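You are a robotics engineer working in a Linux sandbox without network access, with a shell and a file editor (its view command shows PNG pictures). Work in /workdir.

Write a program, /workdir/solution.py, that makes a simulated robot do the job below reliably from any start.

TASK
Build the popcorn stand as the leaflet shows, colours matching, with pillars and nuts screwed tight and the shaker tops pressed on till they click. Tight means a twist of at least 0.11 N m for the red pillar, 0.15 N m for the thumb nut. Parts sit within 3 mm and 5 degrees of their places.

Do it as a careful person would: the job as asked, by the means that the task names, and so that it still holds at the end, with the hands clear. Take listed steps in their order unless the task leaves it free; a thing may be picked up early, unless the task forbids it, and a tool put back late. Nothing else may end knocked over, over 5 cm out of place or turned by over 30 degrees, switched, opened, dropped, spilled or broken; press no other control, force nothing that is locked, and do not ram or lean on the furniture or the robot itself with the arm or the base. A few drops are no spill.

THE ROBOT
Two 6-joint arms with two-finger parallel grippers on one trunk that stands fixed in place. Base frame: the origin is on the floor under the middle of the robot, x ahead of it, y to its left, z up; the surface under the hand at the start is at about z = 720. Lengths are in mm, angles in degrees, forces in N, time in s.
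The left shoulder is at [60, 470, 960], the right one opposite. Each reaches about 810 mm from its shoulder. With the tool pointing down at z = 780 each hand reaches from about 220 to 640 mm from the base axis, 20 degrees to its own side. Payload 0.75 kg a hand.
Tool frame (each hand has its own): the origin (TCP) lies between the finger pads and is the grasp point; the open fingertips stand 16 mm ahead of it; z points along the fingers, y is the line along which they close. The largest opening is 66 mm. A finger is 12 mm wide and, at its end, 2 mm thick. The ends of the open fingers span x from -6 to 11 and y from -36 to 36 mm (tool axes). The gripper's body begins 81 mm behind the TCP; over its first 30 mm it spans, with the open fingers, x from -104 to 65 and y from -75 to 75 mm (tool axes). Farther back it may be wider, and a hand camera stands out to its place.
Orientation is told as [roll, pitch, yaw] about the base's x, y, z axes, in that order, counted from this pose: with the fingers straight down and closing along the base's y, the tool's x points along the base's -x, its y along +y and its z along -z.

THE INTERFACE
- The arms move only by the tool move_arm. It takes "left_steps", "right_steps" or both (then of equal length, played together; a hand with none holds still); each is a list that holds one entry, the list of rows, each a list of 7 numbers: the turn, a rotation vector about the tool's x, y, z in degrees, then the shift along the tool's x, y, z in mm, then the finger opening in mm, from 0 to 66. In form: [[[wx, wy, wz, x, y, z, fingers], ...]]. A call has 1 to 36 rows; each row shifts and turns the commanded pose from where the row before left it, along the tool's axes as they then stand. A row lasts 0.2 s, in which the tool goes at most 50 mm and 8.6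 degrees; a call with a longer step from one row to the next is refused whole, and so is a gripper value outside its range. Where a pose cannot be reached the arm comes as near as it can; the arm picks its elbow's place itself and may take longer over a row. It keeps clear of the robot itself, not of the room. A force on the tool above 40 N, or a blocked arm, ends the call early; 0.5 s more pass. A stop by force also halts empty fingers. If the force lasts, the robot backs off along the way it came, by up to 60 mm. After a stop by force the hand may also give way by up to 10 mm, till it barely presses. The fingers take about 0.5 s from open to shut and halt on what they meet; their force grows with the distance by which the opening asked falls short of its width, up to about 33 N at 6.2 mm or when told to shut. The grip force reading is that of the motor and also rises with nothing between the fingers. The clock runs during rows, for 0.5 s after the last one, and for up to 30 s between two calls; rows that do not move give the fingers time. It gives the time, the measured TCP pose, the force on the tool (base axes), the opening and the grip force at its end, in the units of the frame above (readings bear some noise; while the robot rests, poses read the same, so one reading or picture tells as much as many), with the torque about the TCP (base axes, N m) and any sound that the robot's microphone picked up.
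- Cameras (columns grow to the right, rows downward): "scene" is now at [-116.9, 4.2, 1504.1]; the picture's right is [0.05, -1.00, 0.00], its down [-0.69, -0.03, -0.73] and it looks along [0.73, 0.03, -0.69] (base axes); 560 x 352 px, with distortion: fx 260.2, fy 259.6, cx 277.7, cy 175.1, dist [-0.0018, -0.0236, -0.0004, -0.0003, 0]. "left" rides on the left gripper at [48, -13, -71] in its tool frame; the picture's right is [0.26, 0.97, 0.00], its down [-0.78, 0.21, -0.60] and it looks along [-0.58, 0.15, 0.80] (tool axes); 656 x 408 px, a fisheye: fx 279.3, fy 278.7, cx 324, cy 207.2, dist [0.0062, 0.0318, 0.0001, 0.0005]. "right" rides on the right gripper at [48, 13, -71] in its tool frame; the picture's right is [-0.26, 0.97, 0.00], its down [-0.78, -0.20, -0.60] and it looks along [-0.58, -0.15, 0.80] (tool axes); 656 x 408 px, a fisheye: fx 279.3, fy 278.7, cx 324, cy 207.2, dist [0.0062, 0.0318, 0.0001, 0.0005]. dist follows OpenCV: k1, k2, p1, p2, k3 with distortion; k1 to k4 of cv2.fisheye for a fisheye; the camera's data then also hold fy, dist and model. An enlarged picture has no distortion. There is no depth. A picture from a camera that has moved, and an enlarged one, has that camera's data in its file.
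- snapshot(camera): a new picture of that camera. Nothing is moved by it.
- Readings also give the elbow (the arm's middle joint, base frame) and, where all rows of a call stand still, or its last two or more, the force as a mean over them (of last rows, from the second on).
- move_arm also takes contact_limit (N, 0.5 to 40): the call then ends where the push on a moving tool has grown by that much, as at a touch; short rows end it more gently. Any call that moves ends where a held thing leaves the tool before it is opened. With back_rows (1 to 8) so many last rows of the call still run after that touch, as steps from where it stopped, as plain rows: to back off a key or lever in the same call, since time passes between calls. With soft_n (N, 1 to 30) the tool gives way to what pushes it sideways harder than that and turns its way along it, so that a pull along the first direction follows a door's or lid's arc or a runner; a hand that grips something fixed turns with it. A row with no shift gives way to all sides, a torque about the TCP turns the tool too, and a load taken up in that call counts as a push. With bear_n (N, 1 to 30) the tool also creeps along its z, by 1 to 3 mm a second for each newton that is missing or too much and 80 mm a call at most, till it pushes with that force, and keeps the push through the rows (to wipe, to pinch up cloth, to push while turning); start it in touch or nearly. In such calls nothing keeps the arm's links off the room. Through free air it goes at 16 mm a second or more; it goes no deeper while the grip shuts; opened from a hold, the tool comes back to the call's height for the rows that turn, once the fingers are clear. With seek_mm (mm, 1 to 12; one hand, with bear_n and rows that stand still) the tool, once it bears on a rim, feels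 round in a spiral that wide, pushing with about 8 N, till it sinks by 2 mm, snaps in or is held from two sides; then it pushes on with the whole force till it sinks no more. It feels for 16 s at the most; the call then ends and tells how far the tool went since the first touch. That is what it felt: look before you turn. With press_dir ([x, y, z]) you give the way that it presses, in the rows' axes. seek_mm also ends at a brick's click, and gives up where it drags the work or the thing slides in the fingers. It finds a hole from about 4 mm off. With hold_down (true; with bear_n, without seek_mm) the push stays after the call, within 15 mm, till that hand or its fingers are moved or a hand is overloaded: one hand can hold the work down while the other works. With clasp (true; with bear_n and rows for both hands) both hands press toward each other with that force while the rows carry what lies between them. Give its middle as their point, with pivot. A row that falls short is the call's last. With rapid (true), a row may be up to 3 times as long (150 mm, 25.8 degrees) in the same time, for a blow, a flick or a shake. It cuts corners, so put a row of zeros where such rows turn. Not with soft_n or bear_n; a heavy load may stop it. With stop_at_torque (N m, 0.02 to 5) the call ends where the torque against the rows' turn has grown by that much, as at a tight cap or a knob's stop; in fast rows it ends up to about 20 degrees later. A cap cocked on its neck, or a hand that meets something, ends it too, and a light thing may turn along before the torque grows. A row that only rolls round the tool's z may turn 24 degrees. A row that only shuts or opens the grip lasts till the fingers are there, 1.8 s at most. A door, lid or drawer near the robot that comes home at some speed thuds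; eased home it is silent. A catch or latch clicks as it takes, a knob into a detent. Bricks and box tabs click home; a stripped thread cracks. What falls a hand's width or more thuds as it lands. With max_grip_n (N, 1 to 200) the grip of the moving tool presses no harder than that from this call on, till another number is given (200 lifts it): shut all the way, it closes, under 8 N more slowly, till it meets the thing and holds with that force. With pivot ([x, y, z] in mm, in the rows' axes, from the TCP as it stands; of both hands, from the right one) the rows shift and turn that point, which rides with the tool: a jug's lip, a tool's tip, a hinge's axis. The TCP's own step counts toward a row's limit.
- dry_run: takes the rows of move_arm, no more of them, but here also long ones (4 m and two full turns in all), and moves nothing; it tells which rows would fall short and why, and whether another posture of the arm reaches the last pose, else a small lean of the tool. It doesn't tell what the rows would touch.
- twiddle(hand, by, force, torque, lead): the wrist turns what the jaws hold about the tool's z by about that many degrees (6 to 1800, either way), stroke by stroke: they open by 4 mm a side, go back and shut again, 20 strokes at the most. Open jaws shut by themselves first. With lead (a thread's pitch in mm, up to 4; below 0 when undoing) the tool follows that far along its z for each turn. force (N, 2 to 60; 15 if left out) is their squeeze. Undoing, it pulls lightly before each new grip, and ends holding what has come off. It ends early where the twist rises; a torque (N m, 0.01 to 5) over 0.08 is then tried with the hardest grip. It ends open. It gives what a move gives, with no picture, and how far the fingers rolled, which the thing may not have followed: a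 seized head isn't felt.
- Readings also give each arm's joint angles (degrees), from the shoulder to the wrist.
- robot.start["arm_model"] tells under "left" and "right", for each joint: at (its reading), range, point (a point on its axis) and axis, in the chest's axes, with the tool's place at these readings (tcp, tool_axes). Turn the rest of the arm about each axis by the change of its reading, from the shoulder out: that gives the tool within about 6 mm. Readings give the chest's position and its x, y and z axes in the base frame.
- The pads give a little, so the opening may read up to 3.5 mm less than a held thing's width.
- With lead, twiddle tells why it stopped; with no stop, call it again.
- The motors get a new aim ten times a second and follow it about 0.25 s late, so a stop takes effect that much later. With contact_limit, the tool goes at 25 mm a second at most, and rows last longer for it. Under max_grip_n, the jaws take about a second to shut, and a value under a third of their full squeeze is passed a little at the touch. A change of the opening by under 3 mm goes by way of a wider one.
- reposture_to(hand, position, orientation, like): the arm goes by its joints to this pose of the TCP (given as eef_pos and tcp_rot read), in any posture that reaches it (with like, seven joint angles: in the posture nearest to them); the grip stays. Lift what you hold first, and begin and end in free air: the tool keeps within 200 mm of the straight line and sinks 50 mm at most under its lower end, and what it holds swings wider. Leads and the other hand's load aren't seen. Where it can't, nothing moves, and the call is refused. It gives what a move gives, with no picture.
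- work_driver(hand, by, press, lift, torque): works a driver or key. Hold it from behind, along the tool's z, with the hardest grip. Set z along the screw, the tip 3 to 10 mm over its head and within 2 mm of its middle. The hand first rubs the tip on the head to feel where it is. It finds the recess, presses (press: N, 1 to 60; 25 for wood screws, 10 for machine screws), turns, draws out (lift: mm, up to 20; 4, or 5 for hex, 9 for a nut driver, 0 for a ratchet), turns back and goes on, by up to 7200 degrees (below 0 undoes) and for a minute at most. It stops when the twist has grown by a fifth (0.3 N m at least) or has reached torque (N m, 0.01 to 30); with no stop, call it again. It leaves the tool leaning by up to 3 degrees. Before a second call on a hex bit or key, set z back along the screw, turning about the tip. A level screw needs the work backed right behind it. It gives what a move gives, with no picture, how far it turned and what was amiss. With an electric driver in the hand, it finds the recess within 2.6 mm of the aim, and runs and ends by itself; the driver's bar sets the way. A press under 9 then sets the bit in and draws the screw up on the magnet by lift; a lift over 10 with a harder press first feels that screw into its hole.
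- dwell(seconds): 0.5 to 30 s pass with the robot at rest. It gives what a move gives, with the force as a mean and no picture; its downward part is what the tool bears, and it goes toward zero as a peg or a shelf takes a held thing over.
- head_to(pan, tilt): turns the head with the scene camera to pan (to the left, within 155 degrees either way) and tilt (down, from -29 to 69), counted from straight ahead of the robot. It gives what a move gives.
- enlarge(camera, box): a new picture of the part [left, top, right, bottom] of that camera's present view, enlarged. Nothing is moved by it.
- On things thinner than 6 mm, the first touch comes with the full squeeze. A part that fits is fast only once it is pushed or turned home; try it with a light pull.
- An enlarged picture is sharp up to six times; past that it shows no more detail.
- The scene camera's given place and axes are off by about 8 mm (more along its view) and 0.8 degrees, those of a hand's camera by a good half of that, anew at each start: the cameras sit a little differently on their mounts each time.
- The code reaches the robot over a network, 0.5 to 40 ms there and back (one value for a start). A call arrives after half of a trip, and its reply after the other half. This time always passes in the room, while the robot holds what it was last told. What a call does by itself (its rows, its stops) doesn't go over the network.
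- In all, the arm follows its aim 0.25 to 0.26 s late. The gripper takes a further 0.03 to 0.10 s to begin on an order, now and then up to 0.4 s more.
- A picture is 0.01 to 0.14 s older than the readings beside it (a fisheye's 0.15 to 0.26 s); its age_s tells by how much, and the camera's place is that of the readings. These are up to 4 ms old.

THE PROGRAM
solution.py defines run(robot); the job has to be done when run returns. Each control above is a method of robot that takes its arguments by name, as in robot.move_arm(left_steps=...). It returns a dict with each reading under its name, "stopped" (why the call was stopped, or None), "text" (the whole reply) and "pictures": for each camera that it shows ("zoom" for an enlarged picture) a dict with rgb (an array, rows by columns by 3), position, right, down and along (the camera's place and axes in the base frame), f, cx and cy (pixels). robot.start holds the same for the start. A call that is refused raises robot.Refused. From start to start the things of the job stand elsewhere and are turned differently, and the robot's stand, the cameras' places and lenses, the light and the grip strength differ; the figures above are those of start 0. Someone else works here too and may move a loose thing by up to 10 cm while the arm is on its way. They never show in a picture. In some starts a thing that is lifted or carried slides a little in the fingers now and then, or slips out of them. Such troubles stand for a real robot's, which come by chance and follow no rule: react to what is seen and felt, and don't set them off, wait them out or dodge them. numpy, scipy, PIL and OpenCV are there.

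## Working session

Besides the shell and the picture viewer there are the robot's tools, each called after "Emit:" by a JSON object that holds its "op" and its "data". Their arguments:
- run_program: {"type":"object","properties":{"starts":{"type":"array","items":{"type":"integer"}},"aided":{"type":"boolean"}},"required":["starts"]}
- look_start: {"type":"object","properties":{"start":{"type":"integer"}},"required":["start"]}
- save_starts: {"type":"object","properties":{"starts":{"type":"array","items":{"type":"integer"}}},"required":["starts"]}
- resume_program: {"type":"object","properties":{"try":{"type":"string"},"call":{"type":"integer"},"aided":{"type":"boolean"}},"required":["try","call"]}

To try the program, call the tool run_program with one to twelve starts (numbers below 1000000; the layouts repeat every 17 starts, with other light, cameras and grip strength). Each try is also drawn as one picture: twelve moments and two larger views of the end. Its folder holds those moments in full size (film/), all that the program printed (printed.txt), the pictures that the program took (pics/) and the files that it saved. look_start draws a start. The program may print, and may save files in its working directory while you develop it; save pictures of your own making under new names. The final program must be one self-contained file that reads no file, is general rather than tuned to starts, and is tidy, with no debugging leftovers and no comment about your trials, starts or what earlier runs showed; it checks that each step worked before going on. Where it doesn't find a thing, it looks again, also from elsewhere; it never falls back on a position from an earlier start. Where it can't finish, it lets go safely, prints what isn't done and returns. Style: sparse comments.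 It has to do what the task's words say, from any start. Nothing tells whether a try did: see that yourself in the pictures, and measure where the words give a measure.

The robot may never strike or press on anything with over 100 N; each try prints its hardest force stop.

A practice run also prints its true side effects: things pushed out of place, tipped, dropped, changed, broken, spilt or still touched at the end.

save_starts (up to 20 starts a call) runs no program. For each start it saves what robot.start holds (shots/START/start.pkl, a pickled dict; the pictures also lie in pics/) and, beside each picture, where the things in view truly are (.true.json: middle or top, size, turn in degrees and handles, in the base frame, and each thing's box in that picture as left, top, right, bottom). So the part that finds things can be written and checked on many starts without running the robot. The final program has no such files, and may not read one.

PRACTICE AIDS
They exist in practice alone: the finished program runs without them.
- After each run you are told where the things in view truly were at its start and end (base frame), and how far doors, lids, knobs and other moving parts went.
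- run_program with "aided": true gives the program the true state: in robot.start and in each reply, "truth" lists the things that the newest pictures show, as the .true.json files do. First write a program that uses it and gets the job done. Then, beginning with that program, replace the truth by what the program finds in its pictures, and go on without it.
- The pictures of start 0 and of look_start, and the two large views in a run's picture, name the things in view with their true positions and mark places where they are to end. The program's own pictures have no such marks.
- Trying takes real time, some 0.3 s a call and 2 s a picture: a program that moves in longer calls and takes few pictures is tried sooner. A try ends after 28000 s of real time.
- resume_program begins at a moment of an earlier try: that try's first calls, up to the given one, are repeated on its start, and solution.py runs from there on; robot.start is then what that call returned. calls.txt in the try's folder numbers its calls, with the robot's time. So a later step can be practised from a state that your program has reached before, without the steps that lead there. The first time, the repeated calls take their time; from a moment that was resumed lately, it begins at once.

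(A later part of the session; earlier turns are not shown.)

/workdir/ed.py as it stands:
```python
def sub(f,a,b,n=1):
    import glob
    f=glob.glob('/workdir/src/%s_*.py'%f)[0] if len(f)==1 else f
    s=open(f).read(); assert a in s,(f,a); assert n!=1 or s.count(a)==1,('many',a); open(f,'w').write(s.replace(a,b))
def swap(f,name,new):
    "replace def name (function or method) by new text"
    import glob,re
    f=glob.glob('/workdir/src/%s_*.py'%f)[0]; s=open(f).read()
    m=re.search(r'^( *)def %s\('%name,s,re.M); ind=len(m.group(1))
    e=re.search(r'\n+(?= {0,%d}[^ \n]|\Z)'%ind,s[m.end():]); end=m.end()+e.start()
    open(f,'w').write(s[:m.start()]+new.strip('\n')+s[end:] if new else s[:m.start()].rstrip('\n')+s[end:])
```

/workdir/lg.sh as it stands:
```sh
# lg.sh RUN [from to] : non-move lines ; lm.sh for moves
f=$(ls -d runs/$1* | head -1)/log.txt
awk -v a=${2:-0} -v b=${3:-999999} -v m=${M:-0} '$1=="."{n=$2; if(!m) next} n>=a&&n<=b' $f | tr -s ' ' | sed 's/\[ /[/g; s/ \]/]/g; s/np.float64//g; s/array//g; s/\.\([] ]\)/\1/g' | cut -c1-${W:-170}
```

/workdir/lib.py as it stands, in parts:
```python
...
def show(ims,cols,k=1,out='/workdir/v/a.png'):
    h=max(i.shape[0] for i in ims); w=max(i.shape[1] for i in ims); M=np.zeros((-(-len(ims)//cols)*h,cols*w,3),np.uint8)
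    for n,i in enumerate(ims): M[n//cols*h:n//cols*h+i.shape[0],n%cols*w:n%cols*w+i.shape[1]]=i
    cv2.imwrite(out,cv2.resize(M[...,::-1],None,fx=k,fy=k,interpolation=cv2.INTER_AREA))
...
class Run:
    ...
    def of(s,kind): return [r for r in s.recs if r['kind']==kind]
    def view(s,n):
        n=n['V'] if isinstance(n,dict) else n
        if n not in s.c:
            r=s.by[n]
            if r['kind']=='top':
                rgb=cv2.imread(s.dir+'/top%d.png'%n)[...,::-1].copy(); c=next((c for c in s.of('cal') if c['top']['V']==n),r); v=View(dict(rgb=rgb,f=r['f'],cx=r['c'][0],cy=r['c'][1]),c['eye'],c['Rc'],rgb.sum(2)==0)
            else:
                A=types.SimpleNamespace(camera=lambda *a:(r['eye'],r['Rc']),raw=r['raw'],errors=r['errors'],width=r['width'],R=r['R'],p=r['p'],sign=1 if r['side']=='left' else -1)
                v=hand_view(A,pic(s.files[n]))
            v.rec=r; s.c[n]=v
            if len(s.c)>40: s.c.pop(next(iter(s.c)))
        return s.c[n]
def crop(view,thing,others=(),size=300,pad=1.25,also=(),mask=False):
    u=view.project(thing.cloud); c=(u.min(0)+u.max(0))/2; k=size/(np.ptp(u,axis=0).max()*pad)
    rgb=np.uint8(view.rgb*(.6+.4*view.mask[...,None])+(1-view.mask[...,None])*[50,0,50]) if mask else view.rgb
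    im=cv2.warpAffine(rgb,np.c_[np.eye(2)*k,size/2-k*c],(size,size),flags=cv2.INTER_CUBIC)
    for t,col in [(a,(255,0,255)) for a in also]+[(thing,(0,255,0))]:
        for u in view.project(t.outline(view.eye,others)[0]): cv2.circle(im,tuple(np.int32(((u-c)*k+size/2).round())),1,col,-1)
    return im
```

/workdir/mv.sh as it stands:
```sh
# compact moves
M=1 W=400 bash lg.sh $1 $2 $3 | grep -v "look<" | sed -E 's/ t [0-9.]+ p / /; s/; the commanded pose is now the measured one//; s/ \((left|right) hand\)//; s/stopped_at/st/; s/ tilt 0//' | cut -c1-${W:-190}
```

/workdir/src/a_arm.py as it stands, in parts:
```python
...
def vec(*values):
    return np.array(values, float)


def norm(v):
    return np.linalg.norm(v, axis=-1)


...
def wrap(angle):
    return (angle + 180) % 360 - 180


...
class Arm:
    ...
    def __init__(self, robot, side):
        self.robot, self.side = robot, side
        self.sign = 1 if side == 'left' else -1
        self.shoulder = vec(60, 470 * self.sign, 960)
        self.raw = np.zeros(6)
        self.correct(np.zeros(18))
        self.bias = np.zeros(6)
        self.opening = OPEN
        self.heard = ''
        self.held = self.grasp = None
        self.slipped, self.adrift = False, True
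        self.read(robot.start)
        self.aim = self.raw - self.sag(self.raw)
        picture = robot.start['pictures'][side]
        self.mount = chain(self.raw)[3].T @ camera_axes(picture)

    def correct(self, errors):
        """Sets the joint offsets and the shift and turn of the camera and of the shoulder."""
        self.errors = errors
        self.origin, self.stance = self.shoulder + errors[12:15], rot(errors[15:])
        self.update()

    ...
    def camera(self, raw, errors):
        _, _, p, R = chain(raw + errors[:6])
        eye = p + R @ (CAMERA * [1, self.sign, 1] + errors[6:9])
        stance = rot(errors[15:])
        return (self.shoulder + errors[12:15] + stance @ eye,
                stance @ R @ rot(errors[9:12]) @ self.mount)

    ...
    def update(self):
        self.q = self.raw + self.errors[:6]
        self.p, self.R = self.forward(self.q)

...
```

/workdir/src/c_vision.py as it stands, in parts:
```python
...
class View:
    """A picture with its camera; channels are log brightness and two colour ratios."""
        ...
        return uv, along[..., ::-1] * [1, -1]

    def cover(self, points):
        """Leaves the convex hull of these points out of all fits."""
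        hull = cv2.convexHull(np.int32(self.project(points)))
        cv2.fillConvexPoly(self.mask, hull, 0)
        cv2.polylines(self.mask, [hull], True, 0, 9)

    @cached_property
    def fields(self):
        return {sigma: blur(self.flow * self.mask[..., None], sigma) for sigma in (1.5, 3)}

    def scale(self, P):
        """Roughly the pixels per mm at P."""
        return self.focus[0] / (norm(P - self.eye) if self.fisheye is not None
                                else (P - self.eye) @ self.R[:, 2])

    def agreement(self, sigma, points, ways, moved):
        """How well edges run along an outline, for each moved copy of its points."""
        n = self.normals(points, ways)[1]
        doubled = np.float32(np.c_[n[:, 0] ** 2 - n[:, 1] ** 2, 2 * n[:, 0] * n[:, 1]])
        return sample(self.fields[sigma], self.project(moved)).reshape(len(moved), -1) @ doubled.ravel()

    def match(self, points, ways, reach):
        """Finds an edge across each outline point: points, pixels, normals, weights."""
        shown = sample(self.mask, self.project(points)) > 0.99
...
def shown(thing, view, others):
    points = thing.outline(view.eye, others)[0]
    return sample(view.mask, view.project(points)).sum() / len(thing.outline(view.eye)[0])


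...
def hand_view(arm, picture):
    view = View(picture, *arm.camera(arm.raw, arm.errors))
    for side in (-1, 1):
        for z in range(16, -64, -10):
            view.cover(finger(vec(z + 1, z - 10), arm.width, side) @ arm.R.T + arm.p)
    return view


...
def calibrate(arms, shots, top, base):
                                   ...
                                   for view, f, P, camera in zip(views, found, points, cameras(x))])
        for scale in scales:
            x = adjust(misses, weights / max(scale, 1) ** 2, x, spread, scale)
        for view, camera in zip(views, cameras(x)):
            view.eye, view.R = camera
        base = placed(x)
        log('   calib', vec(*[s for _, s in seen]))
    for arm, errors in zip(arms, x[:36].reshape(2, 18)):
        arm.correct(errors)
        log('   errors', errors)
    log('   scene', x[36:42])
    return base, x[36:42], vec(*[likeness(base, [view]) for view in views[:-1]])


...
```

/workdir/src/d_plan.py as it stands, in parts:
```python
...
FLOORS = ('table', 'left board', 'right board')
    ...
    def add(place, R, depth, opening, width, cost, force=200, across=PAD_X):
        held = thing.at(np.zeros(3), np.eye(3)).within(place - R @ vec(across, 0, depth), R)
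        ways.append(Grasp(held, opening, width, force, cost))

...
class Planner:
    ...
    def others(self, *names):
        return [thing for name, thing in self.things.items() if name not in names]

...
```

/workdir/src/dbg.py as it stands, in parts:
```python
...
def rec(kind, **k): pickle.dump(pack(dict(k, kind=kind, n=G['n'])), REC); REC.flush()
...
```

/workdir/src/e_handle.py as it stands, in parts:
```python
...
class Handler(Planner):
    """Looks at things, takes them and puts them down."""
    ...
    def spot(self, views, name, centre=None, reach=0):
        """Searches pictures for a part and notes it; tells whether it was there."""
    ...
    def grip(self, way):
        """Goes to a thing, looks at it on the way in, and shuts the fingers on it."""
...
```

```bash
cd /workdir; for s in 7 63; do echo == $s; grep "EXP\|SETB" runs/038_start$s/log.txt | tr -s ' ' | cut -c5-330; done
```

```text
== 7
trial dz 0 th 0.04 step 3 yaw0 26.0 rolled -3 stopped in row 3 (left hand) T 0.14 yaw1 26.0 [0.1 0.1 0.2] 23.6
trial dz 0 th 0.08 step 3 yaw0 25.0 rolled -7 stopped in row 5 (left hand) T 0.07 yaw1 27.0 [-0.1 0.3 -0. ] 23.6
trial dz 0 th 0.12 step 3 yaw0 27.0 rolled -8 stopped in row 5 (left hand) T 0.14 yaw1 28.0 [-0.1 -0.4 0.4] 23.6
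trial dz 0 th 0.1 step 6 yaw0 28.0 rolled 5 stopped in row 3 (left hand) T -0.02 yaw1 23.0 [-0.3 -0.8 -0. ] 23.9
series 0 3 yaw 23.0 0.24/22.0 0.18/20.0 0.16/20.0 0.16/20.0 0.15/20.0 0.12/20.0 0.13/20.0 w 24.3
series 0 -3 yaw 20.0 -0.16/20.0 -0.20/20.0 -0.19/24.0 -0.13/27.0 w 23.6
trial dz 0 th 0.1 step 6 yaw0 27.0 rolled 1 stopped in row 2 (left hand) T -0.04 yaw1 24.0 [-0. -0.6 0.1] 23.9
series -3.5 3 yaw 24.0 0.26/23.0 0.21/20.0 0.29/19.0 0.29/19.0 0.24/18.0 0.21/18.0 0.16/18.0 w 23.9
trial dz 0 th 0.13 step 4 yaw0 18.0 rolled 6 stopped in row 3 (left hand) T -0.12 yaw1 18.0 [ 0.1 -0.8 0.4] 23.9
trial dz 0 th 0.16 step 4 yaw0 18.0 rolled 17 T 0.14 yaw1 17.0 [-0.8 -1.7 -0. ] 23.9
trial dz 0 th 0.19 step 4 yaw0 17.0 rolled 18 T 0.13 yaw1 16.0 [ 0.6 0.8 -0.3] 23.9
trial dz 0 th 0.22 step 4 yaw0 16.0 rolled 18 T 0.15 yaw1 16.0 [-0.9 -2.2 0.2] 23.9
trial dz 0 th 0.26 step 4 yaw0 16.0 rolled 18 T 0.20 yaw1 15.0 [ 0.6 -1.4 1.2] 23.9
trial dz 0 th 0.13 step 20 yaw0 15.0 rolled 11 stopped in row 1 (left hand) T -0.04 yaw1 15.0 [0.9 1.1 0.1] 23.9
trial dz 0 th 0.16 step 20 yaw0 15.0 rolled 9 stopped in row 1 (left hand) T -0.07 yaw1 15.0 [0.2 0.4 0.1] 23.9
trial dz 0 th 0.19 step 20 yaw0 15.0 rolled 18 T 0.15 yaw1 15.0 [ 0.1 0.5 -0.2] 24.3
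trial dz 0 th 0.22 step 20 yaw0 15.0 rolled 18 T 0.11 yaw1 15.0 [0.5 0.6 0.1] 24.3
trial dz 0 th 0.26 step 20 yaw0 15.0 rolled 17 T 0.09 yaw1 15.0 [0.3 0.1 0. ] 24.3
trial dz -3.5 th 0.13 step 4 yaw0 15.0 rolled 3 stopped in row 3 (left hand) T -0.23 yaw1 14.0 [-0.1 0. -0.1] 22.4
trial dz -3.5 th 0.16 step 4 yaw0 14.0 rolled 4 stopped in row 3 (left hand) T -0.18 yaw1 13.0 [ 1.6 -0.3 0.4] 22.4
trial dz -3.5 th 0.19 step 4 yaw0 14.0 rolled 4 stopped in row 3 (left hand) T -0.18 yaw1 14.0 [ 0.1 -0.4 -0. ] 22.4
trial dz -3.5 th 0.22 step 4 yaw0 14.0 rolled 5 stopped in row 3 (left hand) T -0.13 yaw1 12.0 [ 0.4 0.2 -0. ] 22.4
trial dz -3.5 th 0.26 step 4 yaw0 12.0 rolled 6 stopped in row 3 (left hand) T -0.13 yaw1 12.0 [0.6 0.6 0.1] 22.4
trial dz -3.5 th 0.13 step 20 yaw0 12.0 rolled 4 stopped in row 1 (left hand) T -0.24 yaw1 11.0 [-0.1 0.8 -0.6] 22.8
trial dz -3.5 th 0.16 step 20 yaw0 11.0 rolled 7 stopped in row 1 (left hand) T -0.11 yaw1 11.0 [ 0.1 -1.3 -0.1] 22.4
trial dz -3.5 th 0.19 step 20 yaw0 11.0 rolled 9 stopped in row 1 (left hand) T -0.04 yaw1 10.0 [-0.3 -1.9 -0.4] 22.4
trial dz -3.5 th 0.22 step 20 yaw0 10.0 rolled 17 T 0.23 yaw1 10.0 [-0.2 -0.4 -0.1] 23.6
trial dz -3.5 th 0.26 step 20 yaw0 10.0 rolled 12 stopped in row 1 (left hand) T -0.05 yaw1 8.0 [ 1.9 1.1 -0. ] 22.8
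trial dz 0 th 0.04 step 3 yaw0 8.0 rolled -2 stopped in row 3 (left hand) T 0.07 yaw1 8.0 [-0.1 -0.2 0. ] 23.9
trial dz 0 th 0.08 step 3 yaw0 8.0 rolled -2 stopped in row 3 (left hand) T 0.09 yaw1 8.0 [-0.3 -0.3 0. ] 23.9
trial dz 0 th 0.12 step 3 yaw0 8.0 rolled -2 stopped in row 3 (left hand) T 0.06 yaw1 8.0 [-0.1 -0.6 -0.1] 23.9
trial dz 0 th 0.16 step 3 yaw0 8.0 rolled -10 stopped in row 5 (left hand) T 0.06 yaw1 8.0 [-0.4 -0.5 -0.1] 23.9
trial dz 0 th 0.1 step 6 yaw0 8.0 rolled 16 stopped in row 4 (left hand) T -0.09 yaw1 8.0 [0.3 0.6 0.3] 23.6
twiddle 0.15 {'fingers rolled': 30.0, 'strokes': 2} None 8.0
twiddle 0.2 {'fingers rolled': 30.0, 'strokes': 1} None 8.0
twiddle 0.3 {'fingers rolled': 30.0, 'strokes': 1} None 8.0
== 63
trial dz 0 th 0.04 step 3 yaw0 213.0 rolled -1 stopped in row 3 (left hand) T 0.09 yaw1 215.0 [-0.2 0.1 -0. ] 24.1
trial dz 0 th 0.08 step 3 yaw0 215.0 rolled -12 T -0.08 yaw1 226.0 [-0.2 -0.1 -0. ] 24.2
trial dz 0 th 0.12 step 3 yaw0 227.0 rolled -12 T -0.07 yaw1 238.0 [ 0.4 -0.2 -0. ] 23.8
trial dz 0 th 0.1 step 6 yaw0 238.0 rolled 26 stopped in row 6 (left hand) T -0.15 yaw1 212.0 [ 0.1 -0.1 -0.1] 23.7
series 0 3 yaw 213.0 0.10/211.0 0.25/208.0 0.22/207.0 0.21/207.0 0.11/207.0 0.18/207.0 0.05/207.0 w 23.8
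series 0 -3 yaw 207.0 -0.12/207.0 -0.09/207.0 -0.12/207.0 -0.12/209.0 w 23.7
trial dz 0 th 0.1 step 6 yaw0 209.0 rolled 4 stopped in row 3 (left hand) T -0.16 yaw1 209.0 [0.1 0.3 0.1] 24.2
series -3.5 3 yaw 209.0 0.16/207.0 0.15/205.0 0.19/204.0 0.17/204.0 0.17/204.0 0.19/204.0 0.19/204.0 w 23.9
trial dz 0 th 0.13 step 4 yaw0 204.0 rolled 2 stopped in row 3 (left hand) T -0.14 yaw1 200.0 [-0. -0.2 -0. ] 23.9
trial dz 0 th 0.16 step 4 yaw0 200.0 rolled 4 stopped in row 3 (left hand) T -0.16 yaw1 200.0 [ 0.1 0.2 -0.3] 23.9
trial dz 0 th 0.19 step 4 yaw0 200.0 rolled 17 T 0.17 yaw1 196.0 [-0.9 -0.7 0.2] 24.1
trial dz 0 th 0.22 step 4 yaw0 196.0 rolled 4 stopped in row 3 (left hand) T -0.13 yaw1 194.0 [ 0.1 0. -0.1] 23.8
trial dz 0 th 0.26 step 4 yaw0 194.0 rolled 17 T 0.23 yaw1 194.0 [ 0.3 0.1 -0.2] 24.2
trial dz 0 th 0.13 step 20 yaw0 194.0 rolled 6 stopped in row 1 (left hand) T -0.12 yaw1 193.0 [ 0.2 -0.1 0. ] 23.9
trial dz 0 th 0.16 step 20 yaw0 193.0 rolled 17 T 0.20 yaw1 191.0 [ 0. -0.4 0.3] 24.2
trial dz 0 th 0.19 step 20 yaw0 191.0 rolled 10 stopped in row 1 (left hand) T -0.14 yaw1 191.0 [0.7 0.5 0.1] 24.1
trial dz 0 th 0.22 step 20 yaw0 191.0 rolled 18 T 0.18 yaw1 191.0 [ 0.3 -0. 0.1] 24.4
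trial dz 0 th 0.26 step 20 yaw0 191.0 rolled 18 T 0.16 yaw1 190.0 [-0.2 0.8 0. ] 24.4
trial dz -3.5 th 0.13 step 4 yaw0 190.0 rolled 3 stopped in row 3 (left hand) T -0.30 yaw1 189.0 [ 0.1 -0.2 -0.2] 22.5
trial dz -3.5 th 0.16 step 4 yaw0 189.0 rolled 4 stopped in row 3 (left hand) T -0.25 yaw1 188.0 [-0.1 0. 0. ] 22.5
trial dz -3.5 th 0.19 step 4 yaw0 189.0 rolled 2 stopped in row 3 (left hand) T -0.31 yaw1 186.0 [-0.1 -0.1 0. ] 22.5
trial dz -3.5 th 0.22 step 4 yaw0 187.0 rolled 3 stopped in row 3 (left hand) T -0.20 yaw1 187.0 [0.3 0.9 0.2] 22.7
trial dz -3.5 th 0.26 step 4 yaw0 187.0 rolled 7 stopped in row 3 (left hand) T -0.09 yaw1 187.0 [ 1.9 0.8 -0.1] 23.4
trial dz -3.5 th 0.13 step 20 yaw0 186.0 rolled 7 stopped in row 1 (left hand) T -0.09 yaw1 187.0 [0.3 0.5 0. ] 23.9
trial dz -3.5 th 0.16 step 20 yaw0 187.0 rolled 4 stopped in row 1 (left hand) T -0.06 yaw1 186.0 [-0.5 -1.8 0.1] 22.5
trial dz -3.5 th 0.19 step 20 yaw0 186.0 rolled 4 stopped in row 1 (left hand) T -0.21 yaw1 181.0 [-0.1 0.9 -0. ] 22.7
trial dz -3.5 th 0.22 step 20 yaw0 181.0 rolled 17 T 0.25 yaw1 181.0 [ 0.4 0.8 -0.1] 24.2
trial dz -3.5 th 0.26 step 20 yaw0 181.0 rolled 11 stopped in row 1 (left hand) T -0.11 yaw1 181.0 [ 2.1 0.3 -0.2] 23.0
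trial dz 0 th 0.04 step 3 yaw0 181.0 rolled -2 stopped in row 3 (left hand) T 0.12 yaw1 181.0 [-0.5 0.1 0.1] 23.7
trial dz 0 th 0.08 step 3 yaw0 181.0 rolled -1 stopped in row 3 (left hand) T 0.10 yaw1 181.0 [ 0.1 0. -0. ] 23.7
trial dz 0 th 0.12 step 3 yaw0 181.0 rolled -6 stopped in row 4 (left hand) T 0.01 yaw1 181.0 [-0.6 -0.7 -0.1] 23.8
trial dz 0 th 0.16 step 3 yaw0 181.0 rolled -8 stopped in row 5 (left hand) T 0.10 yaw1 182.0 [-0.3 -1. -0. ] 23.9
trial dz 0 th 0.1 step 6 yaw0 182.0 rolled 4 stopped in row 3 (left hand) T -0.32 yaw1 181.0 [-0.2 -0.1 -0. ] 23.7
twiddle 0.15 {'fingers rolled': 8.0, 'strokes': 2} the twist at the wrist rose to the torque asked for 182.0
twiddle 0.2 {'fingers rolled': 11.0, 'strokes': 2} the twist at the wrist rose to the torque asked for 181.0
twiddle 0.3 {'fingers rolled': 30.0, 'strokes': 1} None 181.0
```

```bash
cd /workdir
python - <<'E'
from lib import *
for s in (7,63):
    R=Run('038_start%d'%s); n0=R.of('state')[-1]['n']; o=[]
    last=None
    for r in R.recs:
        if r['n']<n0+20: continue
        if r['kind']=='view':
            c={k:[t for t in r['truth'] if k in t['name'] and norm(vec(*t['centre'][:2])-r['p'][:2])<(30 if k!='rack' else 300)] for k in ('nut','pillar','rack')}
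            if all(c.values()): last='n%d p%d'%(wrap(c['nut'][0]['yaw']-c['pillar'][0]['yaw']),wrap(c['pillar'][0]['yaw']-c['rack'][0]['yaw']))
        if r['kind']=='fit' and r['thing'].name=='left nut': f=r['found']
        if r['kind']=='move' and r['who'][0]=='fingers' and r['width']<30: o.append('%s z%.1f x%.1f w%.1f'%(last,r['p'][2],((f.p-r['p'])@r['R'])[0],r['width']))
    print(s,' | '.join(o))
E
```

```text
pics 168 views 117
7 n107 p22 z814.7 x0.2 w23.9 | n-162 p22 z815.2 x-0.6 w23.9 | n-71 p22 z814.6 x-0.4 w23.9 | n20 p23 z814.4 x0.1 w23.9 | n113 p22 z814.6 x0.9 w23.9 | n-156 p23 z815.2 x-0.7 w23.9 | n-62 p22 z814.5 x0.1 w23.9 | n31 p22 z814.6 x-0.3 w23.6 | n3 p23 z813.2 x0.1 w23.9 | n3 p23 z813.8 x-0.4 w23.9 | n2 p23 z814.6 x-0.5 w23.6 | n4 p23 z814.2 x0.3 w23.9 | n5 p23 z813.7 x-0.5 w23.9 | n0 p23 z814.5 x0.4 w23.9 | n-3 p23 z814.5 x-0.8 w23.6 | n4 p23 z814.5 x-0.7 w23.9 | n1 p23 z810.2 x0.1 w23.2 | n-5 p23 z814.2 x0.5 w23.6 | n-5 p23 z814.2 x-0.5 w23.6 | n-6 p23 z814.5 x0.9 w23.6 | n-7 p23 z814.4 x0.5 w23.6 | n-7 p23 z814.2 x0.2 w23.6 | n-7 p22 z813.8 x0.6 w23.6 | n-8 p23 z813.8 x0.1 w23.6 | n-8 p23 z814.8 x-0.1 w23.6 | n-8 p23 z814.6 x-0.2 w23.6 | n-7 p22 z814.9 x0.4 w23.6 | n-7 p22 z810.3 x1.1 w22.4 | n-9 p23 z811.0 x0.1 w22.4 | n-8 p22 z811.3 x-0.1 w22.4 | n-9 p23 z810.8 x0.6 w22.4 | n-11 p23 z810.6 x-0.0 w22.4 | n-10 p22 z811.2 x-0.4 w22.8 | n-11 p22 z810.8 x0.2 w22.8 | n-11 p22 z810.2 x0.5 w22.4 | n-13 p23 z810.5 x-0.6 w22.8 | n-12 p22 z811.1 x0.0 w22.8 | n-15 p23 z814.0 x-0.1 w23.9 | n-15 p23 z814.4 x-0.2 w23.9 | n-15 p23 z814.6 x-0.2 w23.9 | n-15 p23 z814.0 x0.9 w23.9 | n-15 p23 z814.5 x-0.5 w23.9
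pics 162 views 111
63 n-146 p92 z814.3 x0.4 w23.9 | n-55 p91 z813.9 x0.9 w23.9 | n34 p92 z814.9 x-0.3 w24.2 | n125 p91 z815.4 x-0.3 w24.2 | n-144 p91 z814.7 x0.5 w24.2 | n-55 p92 z814.1 x0.9 w24.2 | n36 p91 z814.5 x-0.1 w24.2 | n128 p91 z814.5 x-0.1 w24.1 | n122 p91 z813.1 x0.3 w25.3 | n122 p91 z813.9 x0.6 w24.1 | n124 p91 z814.8 x0.2 w24.2 | n135 p92 z815.2 x-0.5 w23.8 | n146 p92 z813.9 x-0.2 w23.7 | n121 p92 z814.2 x0.3 w24.2 | n115 p92 z814.8 x0.1 w23.9 | n117 p92 z814.4 x0.5 w24.1 | n117 p92 z811.2 x-0.2 w24.1 | n112 p92 z814.8 x0.3 w23.9 | n109 p91 z814.5 x-0.3 w23.8 | n109 p91 z814.7 x-1.0 w23.7 | n104 p92 z814.9 x1.2 w23.7 | n103 p91 z813.7 x0.2 w23.7 | n103 p91 z815.1 x0.1 w23.7 | n101 p92 z814.4 x-0.6 w23.7 | n100 p91 z814.7 x0.3 w23.7 | n100 p91 z814.3 x0.2 w23.7 | n100 p91 z814.3 x-0.4 w23.7 | n99 p91 z810.3 x0.6 w22.5 | n97 p92 z810.6 x-0.4 w22.5 | n97 p92 z810.6 x0.1 w22.5 | n95 p92 z810.0 x-0.8 w22.5 | n95 p92 z811.0 x0.2 w23.2 | n95 p91 z811.3 x0.3 w23.7 | n95 p92 z809.9 x0.6 w22.5 | n94 p92 z811.1 x-0.2 w22.7 | n90 p91 z811.3 x0.1 w23.7 | n90 p91 z810.9 x0.6 w23.0 | n89 p92 z813.9 x0.1 w23.7 | n90 p91 z814.7 x-0.2 w23.7 | n90 p91 z814.0 x-0.0 w23.7 | n89 p92 z814.8 x-0.3 w23.7 | n90 p92 z814.3 x-0.2 w23.7
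```

```bash
cd /workdir
python turn.py 038 2>&1 | cut -c1-200; python turn.py 035 2>&1 | cut -c1-200;  grep -h "roll<stroke" runs/038_start*/log.txt | grep grew | sed -E 's/.* q6 (\S+) .*T \[(.*)\] w.*(row [0-9]+).*/\1 \3/' | head -20
```

```text
pics 162 views 111
038_start63 F 20.9 lp -9 (+0) T0.05,0.05 | rp +57 (+0) T0.10,0.09
pics 168 views 117
038_start7 F 20.9 lp -6 (+0) T0.09,0.08 | rp -7 (+0) T0.13,0.11 | ln +26 (+0) T0.29,0.29
035_start10 F 31.3 lp -1 (+1) T0.38,0.34 | rp +0 (+0) T0.27,0.25 | ln +21 (+1) T0.29,0.29 | rn +20 (+0) T0.29,0.29
035_start13 F 27.2 lp +1 (+0) T0.31,0.28 | rp +0 (+0) T0.29,0.29 | ln +19 (-1) T0.32,0.30 | rn +16 (+0) T0.30,0.28
035_start14 F 21.9 lp -145 (+0) T0.31,0.28 | rp -1 (+1) T0.29,0.28
035_start15 F 32.5 lp -5 (+0) T0.28,0.23 | rp +0 (+0) T0.36,0.25 | ln +18 (+0) T0.31,0.31
035_start2 F 32.8 lp +10 (+0) T0.26,0.23 | rp +0 (+0) T0.42,0.36 | ln +37 (+1) T0.33,0.27 | rn +17 (+0) T0.32,0.31
035_start7 F 21.2 lp +1 (+1) T0.24,0.21 | rp +0 (+0) T0.29,0.23
-46 row 8
28 row 14
-116 row 3
-47 row 8
-46 row 8
-105 row 4
```

```bash
cd /workdir; cat hist.py; python hist.py 037_start7 "red striped" "yellow shaker top" "nut" | cut -c1-400; bash lg.sh 037_start7 78 181 | cut -c1-130 | head -40
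```

```text
"""hist.py RUN word.. : true poses over time"""
from lib import *
R=Run(sys.argv[1])
for w in sys.argv[2:]:
    last=None; out=[]
    for r in R.recs:
        for t in r.get('truth',[]):
            if w in t['name']:
                k=(*map(int,t['centre']),t['tilt'])
                if last is None or abs(np.subtract(k,last)).max()>1: out.append('%d:%s'%(r['n'],','.join(map(str,k)))); last=k
    print(w,' '.join(out[-14:]))
red striped 15:448,-248,772,0 62:457,-318,772,0 114:458,-315,772,0
yellow shaker top 15:349,-214,728,0 100:348,-214,778,0 114:448,-362,737,0
nut 130:376,88,774,1 130:391,402,730,0 142:284,-275,730,0 142:391,402,730,0 145:284,-275,730,0 145:391,402,730,0 161:284,-275,730,0 161:391,402,730,0 164:284,-275,730,0 164:391,402,730,0 167:284,-275,730,0 167:391,402,730,0 181:284,-275,730,0 181:391,402,730,0
 calib [0.94 0.91 0.94 0.94 0.87 0.93 0.91 0.9 0.84 0.81 0.89 0.86 0.78 0.86 0.79 0.87 0.82 0.88 1]
 calib [0.94 0.91 0.93 0.94 0.88 0.93 0.91 0.9 0.83 0.81 0.89 0.86 0.8 0.87 0.79 0.86 0.83 0.88 1]
 calib [0.93 0.91 0.9 0.95 0.87 0.94 0.91 0.9 0.8 0.82 0.89 0.86 0.81 0.86 0.73 0.85 0.82 0.82 1]
 calib [0.93 0.91 0.87 0.94 0.87 0.93 0.91 0.9 0.78 0.81 0.89 0.86 0.81 0.86 0.68 0.85 0.82 0.81 1]
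 errors [-0.04 -0.52 0.14 -0.99 -1.17 -2.3 -1.63 -2.65 8.39 0.04 -0.1 -0.01 -3.61 2.63 2.14 0.13 0.51 -0]
 errors [-1.06 -0.38 -0.5 3.45 1.87 3.13 1 5.49 -1.31 -0.08 -0.9 0.01 0.54 -2.8 2.56 -0.14 0.63 -0]
 scene [7.58 0.47 -12.06 0.35 0.24 -0.5]
 calibrated [0.93 0.91 0.87 0.94 0.87 0.94 0.91 0.9 0.77 0.81 0.89 0.86 0.81 0.86 0.62 0.85 0.82 0.81] [533.1 0.14 720] ERR [-3.9 
 found rack [547 294 746] -90.2 0.92
 found sign [658 294 726] -90.8 0.75
 found right board [543 -304 721] -90.3 0.81
 found leaflet [689 -7 722] -90.2 0.87
 spot 81 blue tub 0.86 [782.5 -394.8 762] tilt 1 ERR [-3.5 -2.8 -1] tilt 0
 spot 81 yellow tub 0.95 [606.8 -345.7 771.2] tilt 1 ERR [-4.2 -1.7 -0.8] tilt 0
 spot 81 red tub 0.87 [444.2 -248.9 771] tilt 1 ERR [-12.8 69.1 -1] tilt 0
 spot 81 blue shaker 0.63 [558.7 -497.2 738.3] tilt 91 ERR [-5.3 -2.2 -0.7] tilt 90
 spot 81 yellow shaker 0.87 [415.3 -527.3 753] tilt 2 ERR [-4.7 -1.3 -0] tilt 0
 spot 81 red shaker 0.76 [577.8 -188.1 761.5] tilt 3 ERR [-3.2 -1.1 -0.5] tilt 0
 spot 81 blue top 0.83 [341.5 -428 727.4] tilt 1 ERR [-5.5 -0 -0.6] tilt 0
 spot 81 yellow top 0.94 [347.2 -215.5 724.4] tilt 0 ERR [-1.8 -1.5 -3.6] tilt 0
 spot 81 red top 0.92 [317.6 -362.4 727.4] tilt 1 ERR [-5.4 -0.4 -0.6] tilt 0
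 spot 81 left pillar 0.83 [476.2 349.8 759.9] tilt 1 ERR [-1.8 -0.2 -0.1] tilt 0
 spot 81 right pillar 0.72 [438.2 467.3 750.7] tilt 1 ERR [-0.8 -0.7 -0.3] tilt 0
 spot 81 left nut 0.98 [373.1 90 730] tilt 0 ERR [-2.9 -0 -0] tilt 0
 spot 81 right nut 0.92 [389.5 401.7 730] tilt 0 ERR [-1.5 -0.3 0] tilt 0
STEP 81 t 128.5 real 128 place_base
 fit 84 spot yellow top 0.96 d [-1 -0.3 1.9] r [-0.4 0.2 -0] ERR [-2.8 -1.8 -1.7] tilt 0
 spot 84 yellow top 0.96 [346.2 -215.8 726.3] tilt 1 ERR [-2.8 -1.8 -1.7] tilt 0
 fit 84 spot red tub 0.19 d [-16.5 -1 -0.5] r [0.3 -0 -0] ERR [-29.3 68.2 -1.5] tilt 0
 spot 84 red tub 0.04 [427.7 -249.8 770.5] tilt 1 ERR [-29.3 68.2 -1.5] tilt 0
 shift yellow top ('right', (0.9), ([445., -365., 737]), 0)
 fit 88 grip yellow top 0.87 d [0.2 0.6 1.2] r [0.2 -0.4 0] ERR [-2.6 -1.1 -0.5] tilt 0
 fit 92 grip yellow top 0.85 d [-0.2 0.4 0.2] r [0.1 -1.1 0] ERR [-2.7 -0.7 -0.3] tilt 0
 fit 100 check_hold yellow top 0.91 d [0.8 -0.2 -0.8] r [0.5 0.1 -0] ERR [-3 -0.9 -1] tilt 0
 fit 114 spot right nut 0.97 d [-0.1 0.4 0.6] r [-0 0.3 0] ERR [-3 0.3 0.6] tilt 0
 spot 114 right nut 0.97 [373 90.3 730.6] tilt 0 ERR [-3 0.3 0.6] tilt 0
 shift right nut ('right', (1.2), ([280., -275., 730]), 0)
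 fit 118 grip right nut 0.94 d [-0 -0.7 -0.7] r [0.2 0.2 -0] ERR [-3.1 -0.3 -0.1] tilt 0
 fit 121 grip right nut 0.95 d [-0 0.1 -0.8] r [0.1 0.1 -0] ERR [-3.2 -0.2 -0.9] tilt 0
 fit 130 check_hold right nut 0.80 d [0.8 -0.6 -0.6] r [-0 -0 -0] ERR [-3.6 0.2 -1.5] tilt 1
```

```bash
cd /workdir
python - <<'E'
from ed import *
# colour cast
sub('c','''    @cached_property
    def colours(self):
        """How much each pixel looks red, yellow, blue or like varnished wood."""
        red, blue = self.image[..., 1] / 2.5, self.image[..., 2] / 1.5
        red = red - np.clip(np.median(red[self.mask > 0]) - 0.08, -0.1, 0.1)
        blue = blue - np.clip(np.median(blue[self.mask > 0]) + 0.18, -0.12, 0.12)
''','''    @cached_property
    def cast(self):
        """The camera's colour cast, judged by the table top."""
        return np.median(self.image[self.mask > 0], 0) - [0, 0.2, -0.27]

    @cached_property
    def colours(self):
        """How much each pixel looks red, yellow, blue or like varnished wood."""
        _, red, blue = cv2.split((self.image - self.cast) / [1, 2.5, 1.5])
''')
sub('c','''    view = View(picture, *arm.camera(arm.raw, arm.errors))
''','''    view = View(picture, *arm.camera(arm.raw, arm.errors))
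    if arm.cast is not None:
        view.cast = arm.cast
''')
sub('c','''        arm.correct(errors)
''','''        arm.correct(errors)
        arm.cast = np.median([view.cast for owner, _, view in shots if owner is arm], 0)
''')
sub('a','self.held = self.grasp = None','self.held = self.grasp = self.cast = None')
sub('lib.py',"sign=1 if r['side']=='left' else -1)","sign=1 if r['side']=='left' else -1,cast=s.cast(r['side']) if n>s.of('cal')[-1]['n'] else None)")
sub('lib.py',"    def view(s,n):","""    def cast(s,side):
        if side not in s.casts: s.casts[side]=np.median([s.view(v).cast for v in s.of('cal')[-1]['shots'] if s.by[v['V']]['side']==side],0)
        return s.casts[side]
    def view(s,n):""")
sub('lib.py',"s.c={}","s.c={}; s.casts={}")
E
cat > tnear.py <<'E'
"""tnear.py RUN.. : scores of neighbours in inspect and hover views"""
from lib import *
import lib
got={}
lib.log_spot=lambda B,views,thing,known,area,found,score: got.update(f=found,s=score); lib.log_fit=lambda *a:None
ims=[]; S=[]
for name in sys.argv[1:]:
    R=Run(name); done=set()
    for r in R.of('fit'):
        n=r['views'][0]['V']
        if r['who'] not in('grip','spot') or n in done or R.by[n]['kind']!='view': continue
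        done.add(n); v=R.view(n); st=[s for s in R.of('state') if s['n']<=n][-1]['B']
        things={t.name:t for t in [st['things'][f] for f in FLOORS]+r['known']+[r['found']]}
        for o in list(things.values()):
            d=norm((o.middle-r['found'].middle)[:2])
            if not isinstance(o.shape,Round) or o.name in st['begun'] or not 0<d<190: continue
            H=Handler.__new__(Handler); H.arms=[]; H.mounted=H.begun=set(); H.things=dict(things); H.parts={}
            sh=shown(o,v,H.others(o.name))
            if sh<.7: continue
            H.spot([v],o.name,o.middle,24)
            e=min([norm(vec(*t['centre'])-o.middle) for t in v.rec['truth']]); S.append(got['s'])
            if got['s']<.55 or e>15: print(name,n,r['who'],o.name,'d%.0f sh%.2f px%.2f s%.2f e%.0f'%(d,sh,v.scale(o.middle),got['s'],e)); ims.append(crop(v,o,H.others(o.name),160,2))
print(len(S),np.percentile(S,[1,5,10,50]))
if ims: show(ims[:32],8,out='v/a%s.png'%sys.argv[1][-1])
E
export OMP_NUM_THREADS=1 OPENBLAS_NUM_THREADS=1; (python tnear.py 036_start51 036_start55 036_start62 > /tmp/a.txt 2>&1 & python tnear.py 036_start59 036_start60 036_start63 > /tmp/b.txt 2>&1; wait); cat /tmp/a.txt /tmp/b.txt | cut -c10-
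```

```text
55 1315 grip yellow top d167 sh1.00 px1.25 s0.54 e3
62 175 spot right pillar d57 sh1.00 px1.15 s0.53 e3
62 178 grip right pillar d56 sh1.00 px1.68 s0.54 e3
0.62 0.69 0.87]
0.69 0.71 0.87]
```

```bash
cd /workdir; W=165 bash mv.sh 036_start62 283 296 | grep -v "fit "; echo; W=165 bash mv.sh 036_start60 317 324| grep -v "fit "; grep -n SETBACK runs/036_start60/log.txt
```

```text
  283 l fingers<grip 2 [353.1 367.1 766.1] z [24.7 0.6] q6 38 F [-3.2 0.8 2.8] T [-0.1 0.2 0] w 45.6 0.0 
  284 l slide<grip 4 [365.7 368.8 739.2] z [25.1 0.9] q6 22 F [-3.4 1.6 5.1] T [-0.1 0.2 -0.03] w 45.6 0.2 
  285 l settle<grip 1 [366.4 369.3 738.6] z [25.2 0.8] q6 21 F [-4.8 2.6 6.3] T [-0.15 0.25 -0.05] w 45.6 0.1 
  286 l settle<grip 1 [367 368.9 738.5] z [25.3 0.5] q6 19 F [-6 1.2 11.6] T [0.28 0.02 0.23] w 45.9 0.9 
  287 l settle<grip 1 [366.7 368.9 738.4] z [25.2 0.5] q6 20 F [-8.6 3.6 11.7] T [0.39 -0.23 0.11] w 45.9 0.5 
  288 l settle<grip 1 [366.8 368.8 738.4] z [25.1 0.5] q6 20 F [-8.3 4.3 12.9] T [0.46 -0.2 0.08] w 45.9 0.7 
  289 l settle<grip 1 [366.9 368.8 738.4] z [25.1 0.5] q6 20 F [-4.8 1.9 13.3] T [0.42 0.02 0.17] w 45.9 1.3 
  290 l settle<grip 1 [366.9 368.8 738.4] z [25.1 0.5] q6 20 F [-5 2.8 13.4] T [0.35 0.04 0.16] w 45.9 1.2 
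  291 l fingers<grip 2 [368 376.6 738.5] z [24.9 1.3] q6 21 F [-0.6 0.7 2.7] T [-0.03 -0.04 -0.09] w 26.4 0.2 stopped in row 1: the force on the tool passed its limi
  292 l lift<take 9 [371.4 376.7 791.8] z [25.7 0.7] q6 64 F [6.2 -2.5 -4.5] T [0.11 -0.05 -0.02] w 23.7 27.0 
  296 l travel<go 25 [471.8 -86.9 769.9] z [9.5 -50.3] q6 118 F [-7.3 7 5.8] T [0.15 -0.13 0.12] w 23.7 27.2 

  317 l fingers<grip 2 [345.3 261.8 760.5] z [37.3 -2.5] q6 -162 F [-2.2 2.2 2.7] T [0.05 -0.1 -0.03] w 46.1 0.1 
  318 l slide<grip 4 [362.2 262 740.6] z [37.9 -2.6] q6 -167 F [-15.7 10.3 22.1] T [0.07 0.3 -0.07] w 46.6 2.2 
  319 l settle<grip 1 [362 261.2 740.5] z [38.2 -2.5] q6 -167 F [-18.2 11.6 26.2] T [-0.43 0.33 -0.42] w 44.9 0.1 
  320 l settle<grip 1 [362.1 261.2 740.3] z [38.2 -2.5] q6 -167 F [-20.7 12.8 28.7] T [-0.44 -0.09 -0.32] w 44.6 0.0 
  321 l settle<grip 1 [361.9 262.7 740.8] z [38.2 -2.2] q6 -167 F [-8.2 6.6 11.1] T [-0.31 0.17 -0.33] w 48.2 0.1 stopped in row 1: the force on the tool passed its 
  322 l fingers<grip 2 [361.8 260.8 741.1] z [38.2 -2.6] q6 -167 F [-0.6 -0.3 0.7] T [0.02 -0.12 0.1] w 23.5 33.0 
  323 l lift<take 9 [365.3 254.5 794.4] z [38.6 -3.7] q6 -152 F [2.5 -4.4 -7.3] T [0.04 -0.26 -0.03] w 23.5 32.9 
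954:SETBACK 849 the yellow tub is no longer where it was
1183:SETBACK 1031 the yellow shaker is no longer where it was
1268:SETBACK 1101 the fingers did not shut on the red shaker
1301:SETBACK 1131 the fingers did not shut on the red shaker
```

```bash
cd /workdir; W=150 bash mv.sh 036_start60 305 317 | cut -c1-150; echo;  W=150 bash mv.sh 036_start60 1088 1101; python hist.py 036_start60 chilli
```

```text
  306 l travel<go 8 [380 275.1 866.7] z [-16.6 0.5] q6 -23 F [7.7 -4.2 -3.5] T [-0.06 -0.28 -0.02] w 35.5 0.0 
 fit 309 spot right pillar 0.49 d [-1.3 0.5 -0.3] r [-0 -0.1 -1.6] ERR [-4.7 -3.4 -0.2] tilt 90
 spot 309 right pillar 0.49 [360.3 261.6 731.8] tilt 90 ERR [-4.7 -3.4 -0.2] tilt 90
 shift right pillar ('left', (3.8), ([267., -138., 771]), 0)
  310 l travel<go 18 [316.6 265.7 787.4] z [36.7 -1.8] q6 -154 F [-1.5 4.2 3.5] T [-0.07 0.24 -0.01] w 66.0 0.1 
 fit 312 grip right pillar 0.56 d [4.4 0 -0.8] r [-0 -0.2 -0.3] ERR [-0.2 -3.4 -1] tilt 90
  313 l slide<grip 3 [343.7 262.2 760.4] z [37.2 -2.4] q6 -162 F [-2.6 2 4.2] T [-0.04 0.22 0.02] w 66.0 0.1 
 fit 316 grip right pillar 0.62 d [0.9 -0.2 -0.2] r [-0.1 -0.9 0.3] ERR [0.7 -3.6 -1.2] tilt 90
  317 l fingers<grip 2 [345.3 261.8 760.5] z [37.3 -2.5] q6 -162 F [-2.2 2.2 2.7] T [0.05 -0.1 -0.03] w 46.1 0.1 

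  1089 l travel<go 7 [596.7 93.1 818.6] z [23.5 -40.7] q6 -79 F [2.3 -0.6 2.1] T [-0.03 0.07 -0.26] w 66.0 0.1 
 fit 1091 grip red shaker 0.79 d [0.4 -0.9 0.2] r [-0.3 -0.2 0] ERR [-4.4 -6.5 -0]
  1092 l slide<grip 3 [610.2 65.6 798.8] z [23.6 -40.6] q6 -87 F [-7.2 4.7 4.5] T [-0.12 0.18 -0.16] w 66.0 0.0 
 fit 1094 grip red shaker 0.75 d [-0.7 1.1 0.6] r [-0.4 -0.1 -0] ERR [-4.9 -5.8 0.6]
  1095 l fingers<grip 2 [611.7 65.4 798.8] z [23.7 -40.4] q6 -88 F [-9.3 5.5 4.4] T [-0.02 0.01 0.07] w 58.1 0.0 
  1096 l slide<grip 4 [623.2 45.4 785.2] z [23.6 -40.5] q6 -97 F [-9.6 6.2 4] T [-0.03 -0.09 0.2] w 58.1 0.1 
  1097 l settle<grip 1 [624.6 44.5 785] z [23.7 -40.6] q6 -97 F [-7.5 3.7 4.4] T [0.06 -0.09 0.03] w 58.1 0.1 
  1098 l settle<grip 1 [623.7 43.9 783.8] z [23.5 -40.7] q6 -97 F [-5.4 2.8 3.1] T [-0.04 -0.08 0.11] w 58.1 0.1 
  1099 l settle<grip 1 [623.1 44.6 781.8] z [23.4 -40.6] q6 -98 F [-5.4 3.6 2.6] T [-0.02 -0.06 0.11] w 58.1 0.0 
  1100 l fingers<grip 2 [623.1 44.9 781.2] z [23.3 -40.5] q6 -98 F [-3.4 2.2 4.2] T [-0.11 -0.05 0.07] w 35.8 33.4 
  1101 l fingers<grip 2 [622.7 44.7 781] z [23.2 -40.5] q6 -98 F [-5.2 1.9 3.4] T [-0.02 -0.14 0.2] w 57.8 0.0 
SETBACK 1101 the fingers did not shut on the red shaker
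chilli 15:632,44,753,0 1158:631,45,796,1 1170:484,-91,753,0 1185:484,-92,799,1 1188:260,-87,793,1 1191:262,-88,776,0 1207:261,-85,765,0
```

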